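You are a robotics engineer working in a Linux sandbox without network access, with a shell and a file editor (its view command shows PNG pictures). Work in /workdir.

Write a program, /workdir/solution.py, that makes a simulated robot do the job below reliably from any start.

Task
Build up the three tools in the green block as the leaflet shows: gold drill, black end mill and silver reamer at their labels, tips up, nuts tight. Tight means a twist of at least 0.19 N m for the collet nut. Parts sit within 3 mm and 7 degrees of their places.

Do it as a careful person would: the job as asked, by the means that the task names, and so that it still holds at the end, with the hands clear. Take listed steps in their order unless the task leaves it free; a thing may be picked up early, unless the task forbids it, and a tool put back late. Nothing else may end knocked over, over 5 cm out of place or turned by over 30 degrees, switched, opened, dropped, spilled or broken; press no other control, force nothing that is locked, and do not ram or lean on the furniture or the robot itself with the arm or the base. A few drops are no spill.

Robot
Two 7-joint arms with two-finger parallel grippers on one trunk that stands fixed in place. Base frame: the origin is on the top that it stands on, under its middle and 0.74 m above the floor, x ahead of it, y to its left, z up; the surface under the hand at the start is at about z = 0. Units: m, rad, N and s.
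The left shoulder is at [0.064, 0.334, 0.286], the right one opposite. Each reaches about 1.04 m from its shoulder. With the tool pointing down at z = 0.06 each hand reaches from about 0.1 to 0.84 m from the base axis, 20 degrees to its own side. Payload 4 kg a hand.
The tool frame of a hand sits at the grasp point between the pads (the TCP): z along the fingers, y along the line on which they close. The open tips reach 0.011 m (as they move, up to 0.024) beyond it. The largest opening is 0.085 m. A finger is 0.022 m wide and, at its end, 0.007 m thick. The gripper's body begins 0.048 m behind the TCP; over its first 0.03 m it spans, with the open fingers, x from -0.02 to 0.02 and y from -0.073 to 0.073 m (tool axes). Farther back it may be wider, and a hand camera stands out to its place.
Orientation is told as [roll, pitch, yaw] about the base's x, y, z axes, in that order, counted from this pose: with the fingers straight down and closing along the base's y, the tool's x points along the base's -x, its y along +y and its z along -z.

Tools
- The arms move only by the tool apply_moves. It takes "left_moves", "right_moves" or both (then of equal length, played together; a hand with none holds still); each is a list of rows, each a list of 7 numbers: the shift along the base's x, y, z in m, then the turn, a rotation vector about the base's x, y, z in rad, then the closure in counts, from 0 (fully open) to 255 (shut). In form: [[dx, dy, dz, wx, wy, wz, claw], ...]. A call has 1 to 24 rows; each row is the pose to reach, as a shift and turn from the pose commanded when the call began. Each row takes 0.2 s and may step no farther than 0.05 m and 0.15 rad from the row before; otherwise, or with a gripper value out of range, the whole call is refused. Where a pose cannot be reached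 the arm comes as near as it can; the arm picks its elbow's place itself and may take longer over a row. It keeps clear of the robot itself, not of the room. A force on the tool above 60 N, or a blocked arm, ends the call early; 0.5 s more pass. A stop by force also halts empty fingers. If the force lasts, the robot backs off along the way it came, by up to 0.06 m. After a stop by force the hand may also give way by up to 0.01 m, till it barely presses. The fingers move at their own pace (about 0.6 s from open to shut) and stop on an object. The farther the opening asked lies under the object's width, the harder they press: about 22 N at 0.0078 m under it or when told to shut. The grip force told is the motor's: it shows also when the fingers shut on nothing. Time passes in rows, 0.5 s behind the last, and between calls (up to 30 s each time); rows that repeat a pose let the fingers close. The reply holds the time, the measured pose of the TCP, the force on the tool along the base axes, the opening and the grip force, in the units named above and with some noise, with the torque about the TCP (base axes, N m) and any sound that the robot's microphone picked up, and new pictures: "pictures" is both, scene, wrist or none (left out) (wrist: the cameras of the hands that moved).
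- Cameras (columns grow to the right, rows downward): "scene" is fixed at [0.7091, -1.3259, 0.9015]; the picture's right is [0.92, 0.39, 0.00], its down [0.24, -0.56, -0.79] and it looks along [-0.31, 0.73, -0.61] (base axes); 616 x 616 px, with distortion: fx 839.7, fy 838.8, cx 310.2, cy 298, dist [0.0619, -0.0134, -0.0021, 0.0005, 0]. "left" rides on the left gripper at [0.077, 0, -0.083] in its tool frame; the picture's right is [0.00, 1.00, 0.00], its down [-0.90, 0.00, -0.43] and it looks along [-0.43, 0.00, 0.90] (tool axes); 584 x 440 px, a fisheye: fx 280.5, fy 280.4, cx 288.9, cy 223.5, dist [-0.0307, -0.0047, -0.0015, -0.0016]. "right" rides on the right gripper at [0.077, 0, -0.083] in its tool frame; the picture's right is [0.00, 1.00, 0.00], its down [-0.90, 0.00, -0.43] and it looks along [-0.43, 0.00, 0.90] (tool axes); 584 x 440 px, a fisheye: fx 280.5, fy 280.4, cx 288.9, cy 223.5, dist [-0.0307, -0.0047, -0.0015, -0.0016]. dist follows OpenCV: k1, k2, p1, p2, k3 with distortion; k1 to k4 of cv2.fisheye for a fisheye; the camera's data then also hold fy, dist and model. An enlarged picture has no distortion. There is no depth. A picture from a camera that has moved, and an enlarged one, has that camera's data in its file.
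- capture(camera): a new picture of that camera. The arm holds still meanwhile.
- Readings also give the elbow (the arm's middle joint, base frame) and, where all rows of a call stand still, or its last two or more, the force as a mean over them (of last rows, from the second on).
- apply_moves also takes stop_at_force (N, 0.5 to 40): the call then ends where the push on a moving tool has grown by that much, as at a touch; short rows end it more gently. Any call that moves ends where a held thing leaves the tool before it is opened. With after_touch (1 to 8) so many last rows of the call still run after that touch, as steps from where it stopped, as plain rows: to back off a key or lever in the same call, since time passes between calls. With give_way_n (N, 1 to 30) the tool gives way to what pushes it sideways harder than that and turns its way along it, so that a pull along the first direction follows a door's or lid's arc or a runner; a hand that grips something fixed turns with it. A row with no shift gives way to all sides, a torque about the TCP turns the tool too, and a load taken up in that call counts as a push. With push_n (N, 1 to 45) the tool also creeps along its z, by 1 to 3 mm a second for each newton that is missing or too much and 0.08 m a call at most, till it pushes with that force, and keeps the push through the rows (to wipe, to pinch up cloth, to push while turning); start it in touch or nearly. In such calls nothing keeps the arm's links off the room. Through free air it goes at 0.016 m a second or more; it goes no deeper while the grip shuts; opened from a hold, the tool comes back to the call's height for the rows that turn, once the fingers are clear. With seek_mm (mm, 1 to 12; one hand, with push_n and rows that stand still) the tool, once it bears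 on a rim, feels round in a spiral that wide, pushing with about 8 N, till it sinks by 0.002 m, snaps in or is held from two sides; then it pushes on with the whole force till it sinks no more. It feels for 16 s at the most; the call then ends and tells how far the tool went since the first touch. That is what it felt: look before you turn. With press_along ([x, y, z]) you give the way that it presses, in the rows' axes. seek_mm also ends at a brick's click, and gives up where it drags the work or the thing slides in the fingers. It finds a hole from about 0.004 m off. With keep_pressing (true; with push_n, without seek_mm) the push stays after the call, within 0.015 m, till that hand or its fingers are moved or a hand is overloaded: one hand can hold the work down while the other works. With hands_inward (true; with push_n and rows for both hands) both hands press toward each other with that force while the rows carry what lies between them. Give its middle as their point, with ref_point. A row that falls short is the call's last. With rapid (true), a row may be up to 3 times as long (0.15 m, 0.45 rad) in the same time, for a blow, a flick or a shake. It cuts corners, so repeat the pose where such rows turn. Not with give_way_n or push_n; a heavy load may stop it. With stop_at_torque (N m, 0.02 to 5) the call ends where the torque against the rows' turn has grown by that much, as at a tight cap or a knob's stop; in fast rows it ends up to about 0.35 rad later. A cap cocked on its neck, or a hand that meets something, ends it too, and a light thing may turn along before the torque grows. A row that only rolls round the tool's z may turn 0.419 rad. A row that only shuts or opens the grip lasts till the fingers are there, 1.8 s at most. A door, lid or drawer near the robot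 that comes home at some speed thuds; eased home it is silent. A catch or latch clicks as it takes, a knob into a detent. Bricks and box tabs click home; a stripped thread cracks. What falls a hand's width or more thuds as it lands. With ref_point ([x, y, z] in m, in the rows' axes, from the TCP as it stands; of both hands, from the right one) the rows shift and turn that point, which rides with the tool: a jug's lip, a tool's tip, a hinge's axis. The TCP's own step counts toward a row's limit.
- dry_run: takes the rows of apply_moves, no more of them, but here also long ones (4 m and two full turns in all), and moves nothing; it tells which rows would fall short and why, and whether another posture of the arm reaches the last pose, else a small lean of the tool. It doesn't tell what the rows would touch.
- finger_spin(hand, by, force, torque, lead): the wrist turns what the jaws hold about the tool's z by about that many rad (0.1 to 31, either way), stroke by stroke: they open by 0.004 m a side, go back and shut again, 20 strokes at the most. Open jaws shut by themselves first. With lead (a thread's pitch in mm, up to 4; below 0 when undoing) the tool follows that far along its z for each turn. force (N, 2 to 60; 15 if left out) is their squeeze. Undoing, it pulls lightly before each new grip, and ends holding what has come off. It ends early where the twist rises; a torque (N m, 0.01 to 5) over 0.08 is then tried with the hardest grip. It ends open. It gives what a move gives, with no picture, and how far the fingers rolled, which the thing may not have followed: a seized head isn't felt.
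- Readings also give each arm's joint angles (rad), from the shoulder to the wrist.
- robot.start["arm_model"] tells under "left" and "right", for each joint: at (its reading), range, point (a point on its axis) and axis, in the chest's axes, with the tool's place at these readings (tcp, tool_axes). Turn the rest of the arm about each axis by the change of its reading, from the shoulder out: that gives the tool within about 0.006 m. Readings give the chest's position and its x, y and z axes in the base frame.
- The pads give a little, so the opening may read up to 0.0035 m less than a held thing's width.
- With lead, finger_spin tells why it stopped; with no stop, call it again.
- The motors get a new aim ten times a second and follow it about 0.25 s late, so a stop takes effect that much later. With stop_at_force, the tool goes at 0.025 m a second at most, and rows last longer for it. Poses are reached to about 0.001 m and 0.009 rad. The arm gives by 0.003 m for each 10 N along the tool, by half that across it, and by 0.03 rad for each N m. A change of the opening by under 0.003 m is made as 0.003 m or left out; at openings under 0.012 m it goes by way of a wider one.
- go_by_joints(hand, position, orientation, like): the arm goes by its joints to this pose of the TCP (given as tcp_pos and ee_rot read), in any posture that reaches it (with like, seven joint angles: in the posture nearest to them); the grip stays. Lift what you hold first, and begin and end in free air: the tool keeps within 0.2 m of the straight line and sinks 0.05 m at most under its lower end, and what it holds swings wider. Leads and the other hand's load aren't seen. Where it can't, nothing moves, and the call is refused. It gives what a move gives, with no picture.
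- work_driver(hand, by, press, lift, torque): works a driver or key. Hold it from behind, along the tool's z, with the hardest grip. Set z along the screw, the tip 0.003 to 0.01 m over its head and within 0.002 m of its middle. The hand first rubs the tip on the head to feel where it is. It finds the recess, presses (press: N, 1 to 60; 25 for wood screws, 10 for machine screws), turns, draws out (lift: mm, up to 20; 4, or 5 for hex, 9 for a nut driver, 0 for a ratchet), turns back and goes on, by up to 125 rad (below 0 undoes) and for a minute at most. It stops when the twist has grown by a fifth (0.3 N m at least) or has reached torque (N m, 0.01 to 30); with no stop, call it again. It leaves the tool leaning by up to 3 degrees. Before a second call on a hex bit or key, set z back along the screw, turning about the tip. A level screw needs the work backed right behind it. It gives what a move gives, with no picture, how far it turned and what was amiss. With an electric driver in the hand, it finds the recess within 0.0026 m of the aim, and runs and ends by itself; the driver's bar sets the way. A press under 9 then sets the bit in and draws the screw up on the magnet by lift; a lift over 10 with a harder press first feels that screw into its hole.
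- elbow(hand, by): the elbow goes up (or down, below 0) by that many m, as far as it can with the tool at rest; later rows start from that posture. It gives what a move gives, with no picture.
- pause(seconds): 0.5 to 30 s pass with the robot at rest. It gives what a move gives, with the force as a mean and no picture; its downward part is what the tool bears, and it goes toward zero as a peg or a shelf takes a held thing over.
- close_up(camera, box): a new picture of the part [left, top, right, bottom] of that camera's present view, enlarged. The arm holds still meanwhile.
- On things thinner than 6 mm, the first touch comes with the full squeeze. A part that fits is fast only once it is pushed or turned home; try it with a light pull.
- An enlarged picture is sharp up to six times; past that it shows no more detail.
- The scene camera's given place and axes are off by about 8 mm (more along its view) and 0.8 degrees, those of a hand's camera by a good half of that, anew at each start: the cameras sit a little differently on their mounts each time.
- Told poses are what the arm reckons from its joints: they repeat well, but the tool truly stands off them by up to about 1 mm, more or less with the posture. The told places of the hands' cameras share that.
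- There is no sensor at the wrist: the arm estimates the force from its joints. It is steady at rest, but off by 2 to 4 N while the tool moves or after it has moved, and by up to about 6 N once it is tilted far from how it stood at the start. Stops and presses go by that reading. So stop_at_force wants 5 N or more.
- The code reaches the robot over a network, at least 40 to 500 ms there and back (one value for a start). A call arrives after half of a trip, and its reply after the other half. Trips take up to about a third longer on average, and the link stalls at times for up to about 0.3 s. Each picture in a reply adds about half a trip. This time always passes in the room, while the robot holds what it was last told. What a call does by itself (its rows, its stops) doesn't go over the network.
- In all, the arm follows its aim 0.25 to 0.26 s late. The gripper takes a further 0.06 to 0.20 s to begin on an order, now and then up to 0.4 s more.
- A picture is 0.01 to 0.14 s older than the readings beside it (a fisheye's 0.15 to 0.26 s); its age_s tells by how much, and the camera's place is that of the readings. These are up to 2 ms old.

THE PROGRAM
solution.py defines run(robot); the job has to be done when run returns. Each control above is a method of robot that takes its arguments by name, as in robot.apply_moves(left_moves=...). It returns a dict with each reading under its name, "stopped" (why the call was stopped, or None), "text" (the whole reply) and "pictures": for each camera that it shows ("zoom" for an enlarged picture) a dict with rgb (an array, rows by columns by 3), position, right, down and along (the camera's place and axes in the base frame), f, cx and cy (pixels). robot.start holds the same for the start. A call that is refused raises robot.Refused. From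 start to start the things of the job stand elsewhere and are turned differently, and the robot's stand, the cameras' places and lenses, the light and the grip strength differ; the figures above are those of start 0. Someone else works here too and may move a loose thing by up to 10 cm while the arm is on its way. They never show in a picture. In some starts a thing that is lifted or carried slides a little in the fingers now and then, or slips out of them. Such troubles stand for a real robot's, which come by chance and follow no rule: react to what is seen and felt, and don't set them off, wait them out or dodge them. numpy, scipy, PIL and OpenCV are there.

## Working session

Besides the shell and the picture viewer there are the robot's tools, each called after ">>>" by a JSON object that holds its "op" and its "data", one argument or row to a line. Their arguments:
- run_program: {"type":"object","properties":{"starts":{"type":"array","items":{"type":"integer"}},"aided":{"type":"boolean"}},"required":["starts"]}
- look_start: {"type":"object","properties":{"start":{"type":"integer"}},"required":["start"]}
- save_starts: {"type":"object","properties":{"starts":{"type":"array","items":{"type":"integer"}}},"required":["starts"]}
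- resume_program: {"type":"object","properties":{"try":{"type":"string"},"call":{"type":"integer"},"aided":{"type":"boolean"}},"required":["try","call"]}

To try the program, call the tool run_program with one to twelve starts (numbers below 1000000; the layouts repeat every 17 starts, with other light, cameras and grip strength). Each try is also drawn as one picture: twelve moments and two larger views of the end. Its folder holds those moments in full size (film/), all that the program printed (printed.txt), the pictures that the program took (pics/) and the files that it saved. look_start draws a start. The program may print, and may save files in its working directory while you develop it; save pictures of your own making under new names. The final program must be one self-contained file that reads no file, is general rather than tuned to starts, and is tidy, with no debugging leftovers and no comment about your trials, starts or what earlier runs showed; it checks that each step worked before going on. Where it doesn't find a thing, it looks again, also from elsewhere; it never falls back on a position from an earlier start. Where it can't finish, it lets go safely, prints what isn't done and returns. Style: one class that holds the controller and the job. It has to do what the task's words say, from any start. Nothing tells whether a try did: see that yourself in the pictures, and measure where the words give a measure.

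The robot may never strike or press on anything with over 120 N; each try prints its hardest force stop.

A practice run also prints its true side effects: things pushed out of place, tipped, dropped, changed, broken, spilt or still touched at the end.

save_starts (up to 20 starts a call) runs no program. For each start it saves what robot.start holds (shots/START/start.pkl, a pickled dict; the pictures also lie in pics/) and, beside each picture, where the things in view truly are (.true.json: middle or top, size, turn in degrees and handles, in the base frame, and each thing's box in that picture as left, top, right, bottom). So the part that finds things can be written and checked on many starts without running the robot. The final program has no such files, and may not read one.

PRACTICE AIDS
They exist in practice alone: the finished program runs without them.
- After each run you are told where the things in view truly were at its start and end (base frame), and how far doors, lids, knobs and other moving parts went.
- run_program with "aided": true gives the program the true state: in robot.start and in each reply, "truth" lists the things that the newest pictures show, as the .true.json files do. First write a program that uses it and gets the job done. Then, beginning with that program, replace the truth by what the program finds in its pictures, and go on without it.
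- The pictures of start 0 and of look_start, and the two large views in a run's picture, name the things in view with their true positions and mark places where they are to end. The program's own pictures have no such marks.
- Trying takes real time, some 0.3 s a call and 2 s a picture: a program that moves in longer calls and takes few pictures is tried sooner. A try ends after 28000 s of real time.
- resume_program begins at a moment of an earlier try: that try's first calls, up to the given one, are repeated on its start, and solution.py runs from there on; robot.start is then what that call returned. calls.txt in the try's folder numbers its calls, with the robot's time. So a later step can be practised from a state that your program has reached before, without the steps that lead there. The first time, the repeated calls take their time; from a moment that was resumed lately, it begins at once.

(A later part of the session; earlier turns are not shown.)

>>> {"op": "run_program", "data": {
  "starts": [122,123,124,125,126,127,128,129,130,131,132,133],
  "aided": false
}}

```text
start 122: the program ran to its end; ended at 1066 s after 535 calls; force stops 0; side effects: none; picture: runs/038_start122/film.png
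truly, at the start (base frame, m): collet chuck middle [0.235, 0.366, 0.049], turned -27.0 degrees; collet middle [0.196, 0.427, 0.018], turned 80.0 degrees; twist drill middle [0.094, 0.12, 0.044], turned -133.0 degrees; collet chuck middle [0.449, 0.241, 0.049], turned -77.0 degrees; collet middle [0.406, 0.184, 0.018], turned 175.0 degrees; end mill middle [0.147, 0.071, 0.041], turned -133.0 degrees; collet chuck middle [0.247, 0.516, 0.049], turned -34.0 degrees; collet middle [0.181, 0.33, 0.018], turned -148.0 degrees; reamer middle [0.041, 0.168, 0.046], turned -133.0 degrees; collet nut middle [0.002, 0.126, 0.035], turned -133.0 degrees; collet nut middle [0.055, 0.077, 0.035], turned -133.0 degrees; collet nut middle [0.108, 0.028, 0.035], turned -133.0 degrees; leaflet middle [0.494, 0.007, 0.133], turned -140.0 degrees; blue holder stand middle [0.466, 0.495, 0.028], turned -135.0 degrees; collet stand middle [0.094, 0.12, 0.012], turned -133.0 degrees
truly, at the end (base frame, m): collet chuck middle [0.23, 0.201, 0.063], turned -136.0 degrees; collet middle [0.364, 0.336, 0.106], turned 51.0 degrees; twist drill middle [0.364, 0.336, 0.126], turned 3.0 degrees; collet chuck middle [0.297, 0.269, 0.063], turned -136.0 degrees; collet middle [0.297, 0.269, 0.106], turned -165.0 degrees; end mill middle [0.297, 0.269, 0.123], turned -78.0 degrees; collet chuck middle [0.364, 0.336, 0.063], turned -136.0 degrees; collet middle [0.23, 0.201, 0.106], turned -156.0 degrees; reamer middle [0.23, 0.201, 0.128], turned -24.0 degrees; collet nut middle [0.23, 0.201, 0.113], turned -69.0 degrees; collet nut middle [0.364, 0.336, 0.113], turned -59.0 degrees; collet nut middle [0.297, 0.269, 0.113], turned -68.0 degrees; leaflet middle [0.494, 0.007, 0.133], turned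 -140.0 degrees; collet stand middle [0.094, 0.12, 0.012], turned -133.0 degrees; blue holder stand middle [0.466, 0.495, 0.028], turned -135.0 degrees
[533 1063s] The three tools are built and their nuts are tight.
[535 1066s] real 1950 pics 74 MB 222

start 123: the program ran to its end; ended at 1411 s after 730 calls; force stops 0; side effects: none; picture: runs/038_start123/film.png
truly, at the start (base frame, m): collet chuck middle [0.146, -0.354, 0.023], turned -45.0 degrees; collet middle [0.545, -0.407, 0.018], turned -83.0 degrees; twist drill middle [0.414, -0.587, 0.044], turned -49.0 degrees; collet chuck middle [0.187, -0.111, 0.049], turned -152.0 degrees; collet middle [0.174, -0.376, 0.018], turned 162.0 degrees; end mill middle [0.468, -0.539, 0.041], turned -49.0 degrees; collet chuck middle [0.366, -0.252, 0.049], turned 147.0 degrees; collet middle [0.223, -0.445, 0.018], turned -11.0 degrees; reamer middle [0.36, -0.634, 0.046], turned -49.0 degrees; collet nut middle [0.398, -0.678, 0.035], turned -49.0 degrees; collet nut middle [0.452, -0.63, 0.035], turned -49.0 degrees; collet nut middle [0.506, -0.583, 0.035], turned -49.0 degrees; leaflet middle [0.399, -0.008, 0.133], turned -37.0 degrees; collet stand middle [0.414, -0.587, 0.012], turned -49.0 degrees
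truly, at the end (base frame, m): collet chuck middle [0.329, -0.371, 0.063], turned -46.0 degrees; collet middle [0.262, -0.304, 0.106], turned -63.0 degrees; twist drill middle [0.195, -0.237, 0.126], turned 29.0 degrees; collet chuck middle [0.262, -0.304, 0.063], turned 134.0 degrees; collet middle [0.329, -0.372, 0.106], turned -149.0 degrees; end mill middle [0.262, -0.304, 0.123], turned -9.0 degrees; collet chuck middle [0.194, -0.237, 0.063], turned -46.0 degrees; collet middle [0.194, -0.237, 0.106], turned 56.0 degrees; reamer middle [0.329, -0.371, 0.128], turned 9.0 degrees; collet nut middle [0.329, -0.371, 0.113], turned -14.0 degrees; collet nut middle [0.194, -0.237, 0.113], turned -84.0 degrees; collet nut middle [0.262, -0.304, 0.113], turned -17.0 degrees; leaflet middle [0.399, -0.008, 0.133], turned -37.0 degrees; collet stand middle [0.414, -0.587, 0.012], turned -49.0 degrees; blue holder stand middle [0.035, -0.134, 0.028], turned -45.0 degrees
[728 1408s] The three tools are built and their nuts are tight.
[730 1411s] real 2541 pics 120 MB 241

start 124: the program ran to its end; ended at 1281 s after 635 calls; force stops 0; side effects: none; picture: runs/038_start124/film.png
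truly, at the start (base frame, m): collet chuck middle [0.195, -0.097, 0.049], turned 126.0 degrees; collet middle [0.41, -0.232, 0.018], turned 123.0 degrees; twist drill middle [0.534, -0.463, 0.044], turned -62.0 degrees; collet chuck middle [0.252, -0.426, 0.049], turned -8.0 degrees; collet middle [0.32, -0.157, 0.011], turned 175.0 degrees; end mill middle [0.598, -0.429, 0.041], turned -62.0 degrees; collet chuck middle [0.374, -0.178, 0.049], turned -47.0 degrees; collet middle [0.335, -0.384, 0.026], turned -20.0 degrees; reamer middle [0.47, -0.497, 0.046], turned -62.0 degrees; collet nut middle [0.497, -0.548, 0.035], turned -62.0 degrees; collet nut middle [0.561, -0.514, 0.035], turned -62.0 degrees; collet nut middle [0.625, -0.481, 0.035], turned -62.0 degrees; leaflet middle [0.439, 0.003, 0.133], turned -47.0 degrees; collet stand middle [0.534, -0.463, 0.012], turned -62.0 degrees; blue holder stand middle [0.071, -0.099, 0.028], turned -45.0 degrees
truly, at the end (base frame, m): collet chuck middle [0.297, -0.269, 0.063], turned -46.0 degrees; collet middle [0.297, -0.269, 0.106], turned 123.0 degrees; twist drill middle [0.23, -0.202, 0.126], turned 1.0 degrees; collet chuck middle [0.23, -0.202, 0.063], turned -46.0 degrees; collet middle [0.364, -0.336, 0.106], turned -106.0 degrees; end mill middle [0.297, -0.269, 0.123], turned -33.0 degrees; collet chuck middle [0.364, -0.336, 0.063], turned -46.0 degrees; collet middle [0.23, -0.202, 0.106], turned 56.0 degrees; reamer middle [0.364, -0.336, 0.128], turned -24.0 degrees; collet nut middle [0.23, -0.202, 0.113], turned 2.0 degrees; collet nut middle [0.297, -0.269, 0.113], turned -55.0 degrees; collet nut middle [0.364, -0.336, 0.113], turned -47.0 degrees; leaflet middle [0.439, 0.003, 0.133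], turned -47.0 degrees; collet stand middle [0.534, -0.463, 0.012], turned -62.0 degrees; blue holder stand middle [0.071, -0.099, 0.028], turned -45.0 degrees
[633 1278s] The three tools are built and their nuts are tight.
[635 1281s] real 2343 pics 85 MB 236

start 125: the program ran to its end; ended at 1251 s after 630 calls; force stops 0; side effects: none; picture: runs/038_start125/film.png
truly, at the start (base frame, m): collet chuck middle [0.156, -0.362, 0.049], turned 4.0 degrees; collet middle [0.233, -0.346, 0.018], turned 28.0 degrees; twist drill middle [0.566, -0.472, 0.044], turned -32.0 degrees; collet chuck middle [0.236, -0.067, 0.049], turned 59.0 degrees; collet middle [0.429, -0.359, 0.018], turned 69.0 degrees; end mill middle [0.605, -0.411, 0.041], turned -32.0 degrees; collet chuck middle [0.112, 0.04, 0.049], turned 134.0 degrees; collet middle [0.418, -0.657, 0.018], turned 155.0 degrees; reamer middle [0.528, -0.532, 0.046], turned -32.0 degrees; collet nut middle [0.577, -0.563, 0.035], turned -32.0 degrees; collet nut middle [0.615, -0.503, 0.035], turned -32.0 degrees; collet nut middle [0.654, -0.442, 0.035], turned -32.0 degrees; leaflet middle [0.451, -0.065, 0.133], turned -49.0 degrees; collet stand middle [0.566, -0.472, 0.012], turned -32.0 degrees
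truly, at the end (base frame, m): collet chuck middle [0.23, -0.201, 0.063], turned -46.0 degrees; collet middle [0.364, -0.336, 0.106], turned 39.0 degrees; twist drill middle [0.23, -0.201, 0.126], turned 24.0 degrees; collet chuck middle [0.364, -0.336, 0.063], turned 135.0 degrees; collet middle [0.23, -0.201, 0.105], turned 112.0 degrees; end mill middle [0.297, -0.269, 0.123], turned -5.0 degrees; collet chuck middle [0.297, -0.269, 0.063], turned -46.0 degrees; collet middle [0.297, -0.269, 0.106], turned -147.0 degrees; reamer middle [0.364, -0.336, 0.128], turned 108.0 degrees; collet nut middle [0.23, -0.201, 0.113], turned -18.0 degrees; collet nut middle [0.297, -0.269, 0.113], turned 3.0 degrees; collet nut middle [0.364, -0.336, 0.113], turned -27.0 degrees; leaflet middle [0.451, -0.065, 0.133], turned -49.0 degrees; collet stand middle [0.566, -0.472, 0.012], turned -32.0 degrees; blue holder stand middle [0.071, -0.099, 0.028], turned -45.0 degrees
[628 1248s] The three tools are built and their nuts are tight.
[630 1251s] real 2289 pics 102 MB 237

start 126: the program ran to its end; ended at 1274 s after 589 calls; force stops 0; side effects: none; picture: runs/038_start126/film.png
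truly, at the start (base frame, m): collet chuck middle [0.588, 0.358, 0.049], turned -116.0 degrees; collet middle [-0.103, 0.163, 0.018], turned 155.0 degrees; twist drill middle [0.097, 0.129, 0.044], turned -139.0 degrees; collet chuck middle [0.216, 0.348, 0.049], turned 157.0 degrees; collet middle [0.173, 0.042, 0.018], turned -145.0 degrees; end mill middle [0.144, 0.075, 0.041], turned -139.0 degrees; collet chuck middle [0.252, 0.427, 0.049], turned 12.0 degrees; collet middle [0.183, -0.015, 0.018], turned -28.0 degrees; reamer middle [0.049, 0.183, 0.046], turned -139.0 degrees; collet nut middle [0.006, 0.145, 0.035], turned -139.0 degrees; collet nut middle [0.053, 0.091, 0.035], turned -139.0 degrees; collet nut middle [0.101, 0.037, 0.035], turned -139.0 degrees; leaflet middle [0.457, 0.035, 0.133], turned -136.0 degrees; blue holder stand middle [0.466, 0.495, 0.028], turned -135.0 degrees; collet stand middle [0.097, 0.129, 0.012], turned -139.0 degrees
truly, at the end (base frame, m): collet chuck middle [0.297, 0.269, 0.063], turned -136.0 degrees; collet middle [0.364, 0.336, 0.106], turned -63.0 degrees; twist drill middle [0.364, 0.336, 0.126], turned -4.0 degrees; collet chuck middle [0.229, 0.202, 0.063], turned 45.0 degrees; collet middle [0.229, 0.202, 0.106], turned -80.0 degrees; end mill middle [0.296, 0.268, 0.123], turned -82.0 degrees; collet chuck middle [0.364, 0.336, 0.063], turned -136.0 degrees; collet middle [0.296, 0.269, 0.105], turned 7.0 degrees; reamer middle [0.229, 0.202, 0.128], turned -13.0 degrees; collet nut middle [0.229, 0.202, 0.113], turned -4.0 degrees; collet nut middle [0.364, 0.336, 0.113], turned -24.0 degrees; collet nut middle [0.297, 0.269, 0.113], turned -125.0 degrees; leaflet middle [0.457, 0.035, 0.133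], turned -136.0 degrees; collet stand middle [0.097, 0.129, 0.012], turned -139.0 degrees; blue holder stand middle [0.466, 0.495, 0.028], turned -135.0 degrees
[587 1270s] The three tools are built and their nuts are tight.
[589 1273s] real 2323 pics 76 MB 222

start 127: the program ran to its end; ended at 1142 s after 535 calls; force stops 0; side effects: none; picture: runs/038_start127/film.png
truly, at the start (base frame, m): collet chuck middle [0.204, -0.335, 0.049], turned 47.0 degrees; collet middle [0.619, -0.446, 0.018], turned 71.0 degrees; twist drill middle [0.417, -0.54, 0.044], turned -39.0 degrees; collet chuck middle [0.406, -0.228, 0.049], turned 160.0 degrees; collet middle [0.324, -0.161, 0.018], turned 112.0 degrees; end mill middle [0.462, -0.484, 0.041], turned -39.0 degrees; collet chuck middle [0.258, -0.118, 0.049], turned -40.0 degrees; collet middle [0.591, -0.573, 0.018], turned 30.0 degrees; reamer middle [0.372, -0.596, 0.046], turned -39.0 degrees; collet nut middle [0.417, -0.633, 0.035], turned -39.0 degrees; collet nut middle [0.462, -0.577, 0.035], turned -39.0 degrees; collet nut middle [0.507, -0.521, 0.035], turned -39.0 degrees; leaflet middle [0.53, -0.069, 0.133], turned -45.0 degrees; collet stand middle [0.417, -0.54, 0.012], turned -39.0 degrees
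truly, at the end (base frame, m): collet chuck middle [0.364, -0.336, 0.063], turned -46.0 degrees; collet middle [0.23, -0.201, 0.106], turned 118.0 degrees; twist drill middle [0.23, -0.201, 0.126], turned 26.0 degrees; collet chuck middle [0.297, -0.269, 0.063], turned -46.0 degrees; collet middle [0.364, -0.336, 0.106], turned 85.0 degrees; end mill middle [0.297, -0.268, 0.123], turned -1.0 degrees; collet chuck middle [0.23, -0.202, 0.063], turned 135.0 degrees; collet middle [0.297, -0.268, 0.105], turned 64.0 degrees; reamer middle [0.364, -0.336, 0.128], turned 35.0 degrees; collet nut middle [0.297, -0.269, 0.113], turned -35.0 degrees; collet nut middle [0.364, -0.336, 0.113], turned -4.0 degrees; collet nut middle [0.23, -0.202, 0.113], turned 11.0 degrees; leaflet middle [0.53, -0.069, 0.133], turned -45.0 degrees; collet stand middle [0.417, -0.54, 0.012], turned -39.0 degrees; blue holder stand middle [0.071, -0.099, 0.028], turned -45.0 degrees
[533 1138s] The three tools are built and their nuts are tight.
[535 1142s] real 2027 pics 76 MB 220

start 128: the program ran to its end; ended at 1314 s after 576 calls; force stops 0; side effects: none; picture: runs/038_start128/film.png
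truly, at the start (base frame, m): collet chuck middle [0.159, -0.327, 0.049], turned -35.0 degrees; collet middle [0.661, -0.517, 0.018], turned -113.0 degrees; twist drill middle [0.502, -0.412, 0.044], turned -44.0 degrees; collet chuck middle [0.242, -0.063, 0.022], turned 85.0 degrees; collet middle [0.36, -0.562, 0.018], turned 131.0 degrees; end mill middle [0.551, -0.36, 0.041], turned -44.0 degrees; collet chuck middle [0.404, -0.21, 0.022], turned -23.0 degrees; collet middle [0.24, -0.327, 0.018], turned -88.0 degrees; reamer middle [0.452, -0.464, 0.046], turned -44.0 degrees; collet nut middle [0.494, -0.504, 0.035], turned -44.0 degrees; collet nut middle [0.544, -0.452, 0.035], turned -44.0 degrees; collet nut middle [0.593, -0.4, 0.035], turned -44.0 degrees; leaflet middle [0.461, 0.01, 0.133], turned -50.0 degrees; collet stand middle [0.502, -0.412, 0.012], turned -44.0 degrees
truly, at the end (base frame, m): collet chuck middle [0.297, -0.269, 0.063], turned 134.0 degrees; collet middle [0.297, -0.269, 0.106], turned -78.0 degrees; twist drill middle [0.23, -0.202, 0.126], turned 4.0 degrees; collet chuck middle [0.364, -0.336, 0.063], turned 134.0 degrees; collet middle [0.23, -0.202, 0.106], turned -154.0 degrees; end mill middle [0.297, -0.269, 0.123], turned -28.0 degrees; collet chuck middle [0.23, -0.202, 0.063], turned -45.0 degrees; collet middle [0.364, -0.336, 0.106], turned -86.0 degrees; reamer middle [0.364, -0.336, 0.128], turned -24.0 degrees; collet nut middle [0.364, -0.336, 0.113], turned -17.0 degrees; collet nut middle [0.23, -0.202, 0.113], turned 11.0 degrees; collet nut middle [0.297, -0.269, 0.113], turned -28.0 degrees; leaflet middle [0.461, 0.01, 0.133], turned -50.0 degrees; collet stand middle [0.502, -0.412, 0.012],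 turned -44.0 degrees; blue holder stand middle [0.115, -0.126, 0.028], turned -12.0 degrees
[574 1311s] The three tools are built and their nuts are tight.
[576 1314s] real 2349 pics 80 MB 230

start 129: the program ran to its end; ended at 1212 s after 584 calls; force stops 0; side effects: none; picture: runs/038_start129/film.png
truly, at the start (base frame, m): collet chuck middle [0.154, -0.308, 0.049], turned 35.0 degrees; collet middle [0.274, -0.355, 0.018], turned -62.0 degrees; twist drill middle [0.494, -0.468, 0.044], turned -72.0 degrees; collet chuck middle [0.111, -0.181, 0.022], turned -5.0 degrees; collet middle [0.402, -0.204, 0.018], turned -26.0 degrees; end mill middle [0.563, -0.445, 0.041], turned -72.0 degrees; collet chuck middle [0.326, -0.122, 0.049], turned -19.0 degrees; collet middle [0.442, -0.677, 0.018], turned 174.0 degrees; reamer middle [0.426, -0.491, 0.046], turned -72.0 degrees; collet nut middle [0.444, -0.546, 0.035], turned -72.0 degrees; collet nut middle [0.513, -0.523, 0.035], turned -72.0 degrees; collet nut middle [0.581, -0.5, 0.035], turned -72.0 degrees; leaflet middle [0.566, -0.093, 0.133], turned -53.0 degrees; collet stand middle [0.494, -0.468, 0.012], turned -72.0 degrees
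truly, at the end (base frame, m): collet chuck middle [0.23, -0.201, 0.063], turned -45.0 degrees; collet middle [0.364, -0.336, 0.105], turned -54.0 degrees; twist drill middle [0.229, -0.201, 0.126], turned -17.0 degrees; collet chuck middle [0.364, -0.336, 0.063], turned -46.0 degrees; collet middle [0.229, -0.201, 0.106], turned -6.0 degrees; end mill middle [0.297, -0.269, 0.123], turned -44.0 degrees; collet chuck middle [0.297, -0.269, 0.063], turned -46.0 degrees; collet middle [0.297, -0.269, 0.105], turned -128.0 degrees; reamer middle [0.364, -0.336, 0.128], turned -7.0 degrees; collet nut middle [0.297, -0.269, 0.113], turned -80.0 degrees; collet nut middle [0.23, -0.201, 0.113], turned -19.0 degrees; collet nut middle [0.364, -0.336, 0.113], turned -115.0 degrees; collet stand middle [0.494, -0.468, 0.012], turned -72.0 degrees; leaflet middle [0.566, -0.093, 0.133], turned -53.0 degrees; blue holder stand middle [0.071, -0.099, 0.028], turned -45.0 degrees
[582 1209s] The three tools are built and their nuts are tight.
[584 1212s] real 2145 pics 93 MB 234

start 130: the program ran to its end; ended at 972 s after 540 calls; force stops 0; side effects: none; picture: runs/038_start130/film.png
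truly, at the start (base frame, m): collet chuck middle [0.401, -0.244, 0.049], turned -117.0 degrees; collet middle [0.377, -0.475, 0.018], turned -115.0 degrees; twist drill middle [0.586, -0.495, 0.044], turned -51.0 degrees; collet chuck middle [0.282, -0.108, 0.049], turned -75.0 degrees; collet middle [0.521, -0.344, 0.018], turned -88.0 degrees; end mill middle [0.642, -0.45, 0.041], turned -51.0 degrees; collet chuck middle [0.184, -0.364, 0.049], turned -69.0 degrees; collet middle [0.266, -0.344, 0.018], turned 11.0 degrees; reamer middle [0.53, -0.541, 0.046], turned -51.0 degrees; collet nut middle [0.567, -0.586, 0.035], turned -51.0 degrees; collet nut middle [0.623, -0.54, 0.035], turned -51.0 degrees; collet nut middle [0.678, -0.495, 0.035], turned -51.0 degrees; leaflet middle [0.538, -0.05, 0.133], turned -45.0 degrees; collet stand middle [0.586, -0.495, 0.012], turned -51.0 degrees
truly, at the end (base frame, m): collet chuck middle [0.332, -0.304, 0.063], turned 134.0 degrees; collet middle [0.265, -0.237, 0.106], turned -172.0 degrees; twist drill middle [0.265, -0.237, 0.126], turned -5.0 degrees; collet chuck middle [0.265, -0.237, 0.063], turned 135.0 degrees; collet middle [0.332, -0.304, 0.106], turned -76.0 degrees; end mill middle [0.332, -0.304, 0.123], turned -31.0 degrees; collet chuck middle [0.399, -0.371, 0.063], turned 134.0 degrees; collet middle [0.399, -0.371, 0.106], turned 14.0 degrees; reamer middle [0.399, -0.371, 0.128], turned 15.0 degrees; collet nut middle [0.399, -0.371, 0.113], turned -38.0 degrees; collet nut middle [0.332, -0.304, 0.113], turned -31.0 degrees; collet nut middle [0.265, -0.237, 0.113], turned -174.0 degrees; leaflet middle [0.538, -0.05, 0.133], turned -45.0 degrees; collet stand middle [0.586, -0.495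, 0.012], turned -51.0 degrees; blue holder stand middle [0.106, -0.134, 0.028], turned -45.0 degrees
[538 969s] The three tools are built and their nuts are tight.
[540 972s] real 1874 pics 74 MB 222

start 131: the program ran to its end; ended at 979 s after 507 calls; force stops 0; side effects: none; picture: runs/038_start131/film.png
truly, at the start (base frame, m): collet chuck middle [0.165, -0.366, 0.049], turned 63.0 degrees; collet middle [0.419, -0.216, 0.018], turned -133.0 degrees; twist drill middle [0.491, -0.502, 0.044], turned -12.0 degrees; collet chuck middle [0.145, -0.275, 0.049], turned 44.0 degrees; collet middle [0.21, -0.433, 0.018], turned -91.0 degrees; end mill middle [0.507, -0.432, 0.041], turned -12.0 degrees; collet chuck middle [0.319, -0.189, 0.049], turned -165.0 degrees; collet middle [0.283, -0.535, 0.018], turned 150.0 degrees; reamer middle [0.476, -0.573, 0.046], turned -12.0 degrees; collet nut middle [0.533, -0.585, 0.035], turned -12.0 degrees; collet nut middle [0.548, -0.515, 0.035], turned -12.0 degrees; collet nut middle [0.563, -0.444, 0.035], turned -12.0 degrees; leaflet middle [0.441, -0.025, 0.133], turned -47.0 degrees; collet stand middle [0.491, -0.502, 0.012], turned -12.0 degrees
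truly, at the end (base frame, m): collet chuck middle [0.23, -0.202, 0.063], turned -46.0 degrees; collet middle [0.297, -0.269, 0.106], turned -137.0 degrees; twist drill middle [0.23, -0.202, 0.126], turned 40.0 degrees; collet chuck middle [0.364, -0.336, 0.063], turned -46.0 degrees; collet middle [0.364, -0.336, 0.106], turned -54.0 degrees; end mill middle [0.297, -0.269, 0.123], turned 14.0 degrees; collet chuck middle [0.297, -0.269, 0.063], turned 134.0 degrees; collet middle [0.23, -0.202, 0.106], turned -142.0 degrees; reamer middle [0.364, -0.336, 0.128], turned 87.0 degrees; collet nut middle [0.23, -0.202, 0.113], turned 51.0 degrees; collet nut middle [0.364, -0.336, 0.113], turned -16.0 degrees; collet nut middle [0.297, -0.269, 0.113], turned 11.0 degrees; leaflet middle [0.441, -0.025, 0.133], turned -47.0 degrees; collet stand middle [0.491, -0.502, 0.012], turned -12.0 degrees; blue holder stand middle [0.071, -0.099, 0.028], turned -45.0 degrees
[505 976s] The three tools are built and their nuts are tight.
[507 978s] real 1838 pics 74 MB 219

start 132: the program ran to its end; ended at 1073 s after 551 calls; force stops 0; side effects: none; picture: runs/038_start132/film.png
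truly, at the start (base frame, m): collet chuck middle [0.282, -0.467, 0.049], turned -10.0 degrees; collet middle [0.504, -0.357, 0.018], turned -108.0 degrees; twist drill middle [0.471, -0.515, 0.044], turned -41.0 degrees; collet chuck middle [0.367, -0.216, 0.049], turned -106.0 degrees; collet middle [0.619, -0.553, 0.018], turned -34.0 degrees; end mill middle [0.518, -0.461, 0.041], turned -41.0 degrees; collet chuck middle [0.095, -0.24, 0.049], turned 164.0 degrees; collet middle [0.526, -0.313, 0.018], turned -141.0 degrees; reamer middle [0.424, -0.57, 0.046], turned -41.0 degrees; collet nut middle [0.468, -0.608, 0.035], turned -41.0 degrees; collet nut middle [0.515, -0.553, 0.035], turned -41.0 degrees; collet nut middle [0.562, -0.499, 0.035], turned -41.0 degrees; leaflet middle [0.577, -0.112, 0.133], turned -54.0 degrees; collet stand middle [0.471, -0.515, 0.012], turned -41.0 degrees
truly, at the end (base frame, m): collet chuck middle [0.23, -0.201, 0.063], turned 134.0 degrees; collet middle [0.364, -0.336, 0.106], turned -93.0 degrees; twist drill middle [0.23, -0.201, 0.126], turned 26.0 degrees; collet chuck middle [0.297, -0.269, 0.063], turned 134.0 degrees; collet middle [0.297, -0.269, 0.106], turned 6.0 degrees; end mill middle [0.297, -0.269, 0.123], turned 8.0 degrees; collet chuck middle [0.364, -0.336, 0.063], turned -46.0 degrees; collet middle [0.23, -0.202, 0.106], turned -107.0 degrees; reamer middle [0.364, -0.336, 0.128], turned 35.0 degrees; collet nut middle [0.297, -0.269, 0.113], turned -11.0 degrees; collet nut middle [0.23, -0.201, 0.113], turned 17.0 degrees; collet nut middle [0.364, -0.336, 0.113], turned -26.0 degrees; leaflet middle [0.577, -0.112, 0.133], turned -54.0 degrees; collet stand middle [0.471, -0.515, 0.012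], turned -41.0 degrees; blue holder stand middle [0.071, -0.099, 0.028], turned -45.0 degrees
[549 1070s] The three tools are built and their nuts are tight.
[551 1073s] real 2037 pics 75 MB 207

start 133: the program ran to its end; ended at 1073 s after 519 calls; force stops 0; side effects: none; picture: runs/038_start133/film.png
truly, at the start (base frame, m): collet chuck middle [0.178, -0.153, 0.049], turned -79.0 degrees; collet middle [0.423, -0.256, 0.018], turned 111.0 degrees; twist drill middle [0.429, -0.469, 0.044], turned -44.0 degrees; collet chuck middle [0.246, -0.06, 0.049], turned -137.0 degrees; collet middle [0.239, -0.479, 0.018], turned -128.0 degrees; end mill middle [0.479, -0.418, 0.041], turned -44.0 degrees; collet chuck middle [0.386, -0.183, 0.049], turned 71.0 degrees; collet middle [0.287, -0.424, 0.018], turned -88.0 degrees; reamer middle [0.378, -0.521, 0.046], turned -44.0 degrees; collet nut middle [0.42, -0.561, 0.035], turned -44.0 degrees; collet nut middle [0.47, -0.509, 0.035], turned -44.0 degrees; collet nut middle [0.52, -0.458, 0.035], turned -44.0 degrees; leaflet middle [0.468, -0.029, 0.133], turned -44.0 degrees; collet stand middle [0.429, -0.469, 0.012], turned -44.0 degrees
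truly, at the end (base frame, m): collet chuck middle [0.364, -0.336, 0.063], turned 134.0 degrees; collet middle [0.297, -0.269, 0.106], turned 122.0 degrees; twist drill middle [0.23, -0.202, 0.126], turned 15.0 degrees; collet chuck middle [0.23, -0.202, 0.063], turned 134.0 degrees; collet middle [0.364, -0.336, 0.106], turned -83.0 degrees; end mill middle [0.297, -0.269, 0.123], turned -18.0 degrees; collet chuck middle [0.297, -0.269, 0.063], turned -46.0 degrees; collet middle [0.23, -0.202, 0.106], turned -29.0 degrees; reamer middle [0.364, -0.336, 0.128], turned 36.0 degrees; collet nut middle [0.297, -0.269, 0.113], turned -14.0 degrees; collet nut middle [0.364, -0.336, 0.113], turned -19.0 degrees; collet nut middle [0.23, -0.202, 0.113], turned 11.0 degrees; leaflet middle [0.468, -0.029, 0.133], turned -44.0 degrees; collet stand middle [0.429, -0.469, 0.012], turned -44.0 degrees; blue holder stand middle [0.071, -0.099, 0.028], turned -45.0 degrees
[517 1069s] The three tools are built and their nuts are tight.
[519 1072s] real 1978 pics 74 MB 223
```

```bash
cd /workdir; for d in runs/038_start*; do echo "== $d $(grep labels $d/log.txt | sed -E 's/.*labels//' | head -1)"; grep -E "PRINT Once|stopped in|REFUSED" $d/log.txt | grep -vE "stop_at_force': 7" | sed -E 's/ +/ /g' | cut -c1-150 | grep -v REFUSED; grep -E "\] twist" $d/log.txt | awk '{printf "%s ", $NF} END {print ""}'; done; ls runs/038_start122 | grep -vE "^(o_|v_|state_)"; cat runs/038_start122/printed.txt
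```

```text
== runs/038_start122  [(0.0, 'mill'), (-0.095, 'drill'), (0.095, 'reamer')] 3
0.091 0.389 0.098 0.411 0.001 0.299 
== runs/038_start123  [(0.0, 'mill'), (-0.095, 'drill'), (0.095, 'reamer')] 3
[139 284s 570r] apply 19 {'stop_at_force': 9} [ 0.0909 -0.4441 0.0376] [-0.007 -0.88 0.792] F [ 0.7 -0.8 2.4] Tz 0.14 w 0.0576 0.0 q [-2.01 0.9 0.03 2
[139 284s 570r] PRINT Once more: the fingers touched something on their way to the chuck.
[213 437s 835r] PRINT Once more: the chuck has slipped out of the fingers.
-0.091 0.42 -0.078 0.48 0.092 0.392 
== runs/038_start124  [(0.0, 'mill'), (-0.095, 'drill'), (0.095, 'reamer')] 3
[373 815s 1423r] PRINT Once more: the nut is not tight yet.
[505 1048s 1918r] PRINT Once more: the nut is not tight yet.
0.046 0.181 -0.076 0.228 0.036 0.18 0.009 0.306 -0.059 0.17 
== runs/038_start125  [(0.0, 'mill'), (-0.095, 'drill'), (0.095, 'reamer')] 3
[116 228s 484r] apply 12 [ 0.236 -0.0672 0.1873] [ 0.002 -0.005 0.171] F [-0.6 1.3 1.1] Tz -0.1 w 0.0 33.7 q [ 0.91 0.18 -0.08 2.09 0.02 0.86 2.31] st
[116 228s 484r] PRINT Once more: the chuck has slipped out of the fingers.
[199 397s 780r] apply 20 {'stop_at_force': 9} [ 0.2587 -0.0812 0.0316] [-0.18 0.003 -2.262] F [-0.4 3.8 1.2] Tz 0.04 w 0.0237 42.1 q [ 0.63 0.59 -0.12
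0.094 0.521 -0.048 0.504 0.08 0.516 
== runs/038_start126  [(0.0, 'mill'), (-0.095, 'drill'), (0.095, 'reamer')] 3
-0.014 0.374 -0.089 0.362 -0.081 0.342 
== runs/038_start127  [(0.0, 'mill'), (-0.095, 'drill'), (0.095, 'reamer')] 3
-0.064 0.432 0.058 0.426 -0.1 0.384 
== runs/038_start128  [(0.0, 'mill'), (-0.095, 'drill'), (0.095, 'reamer')] 3
0.064 0.41 0.145 0.422 0.148 0.381 
== runs/038_start129  [(0.0, 'mill'), (-0.095, 'drill'), (0.095, 'reamer')] 3
[211 505s 882r] PRINT Once more: the fingers did not get hold of the collet.
0.048 0.489 0.011 0.551 0.015 0.476 
== runs/038_start130  [(0.0, 'mill'), (-0.095, 'drill'), (0.095, 'reamer')] 3
-0.062 0.528 0.109 0.422 0.066 0.362 
== runs/038_start131  [(0.0, 'mill'), (-0.095, 'drill'), (0.095, 'reamer')] 3
0.045 0.482 0.055 0.5 0.08 0.415 
== runs/038_start132  [(0.0, 'mill'), (-0.095, 'drill'), (0.095, 'reamer')] 3
[127 251s 521r] PRINT Once more: the chuck does not sit right.
0.03 0.436 0.009 0.409 -0.021 0.402 
== runs/038_start133  [(0.0, 'mill'), (-0.095, 'drill'), (0.095, 'reamer')] 3
-0.029 0.366 0.012 0.422 -0.05 0.322 
calls.txt
film
film.png
log.txt
pics
printed.txt
solution.py
[533 1063s] The three tools are built and their nuts are tight.
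[535 1066s] real 1950 pics 74 MB 222
```

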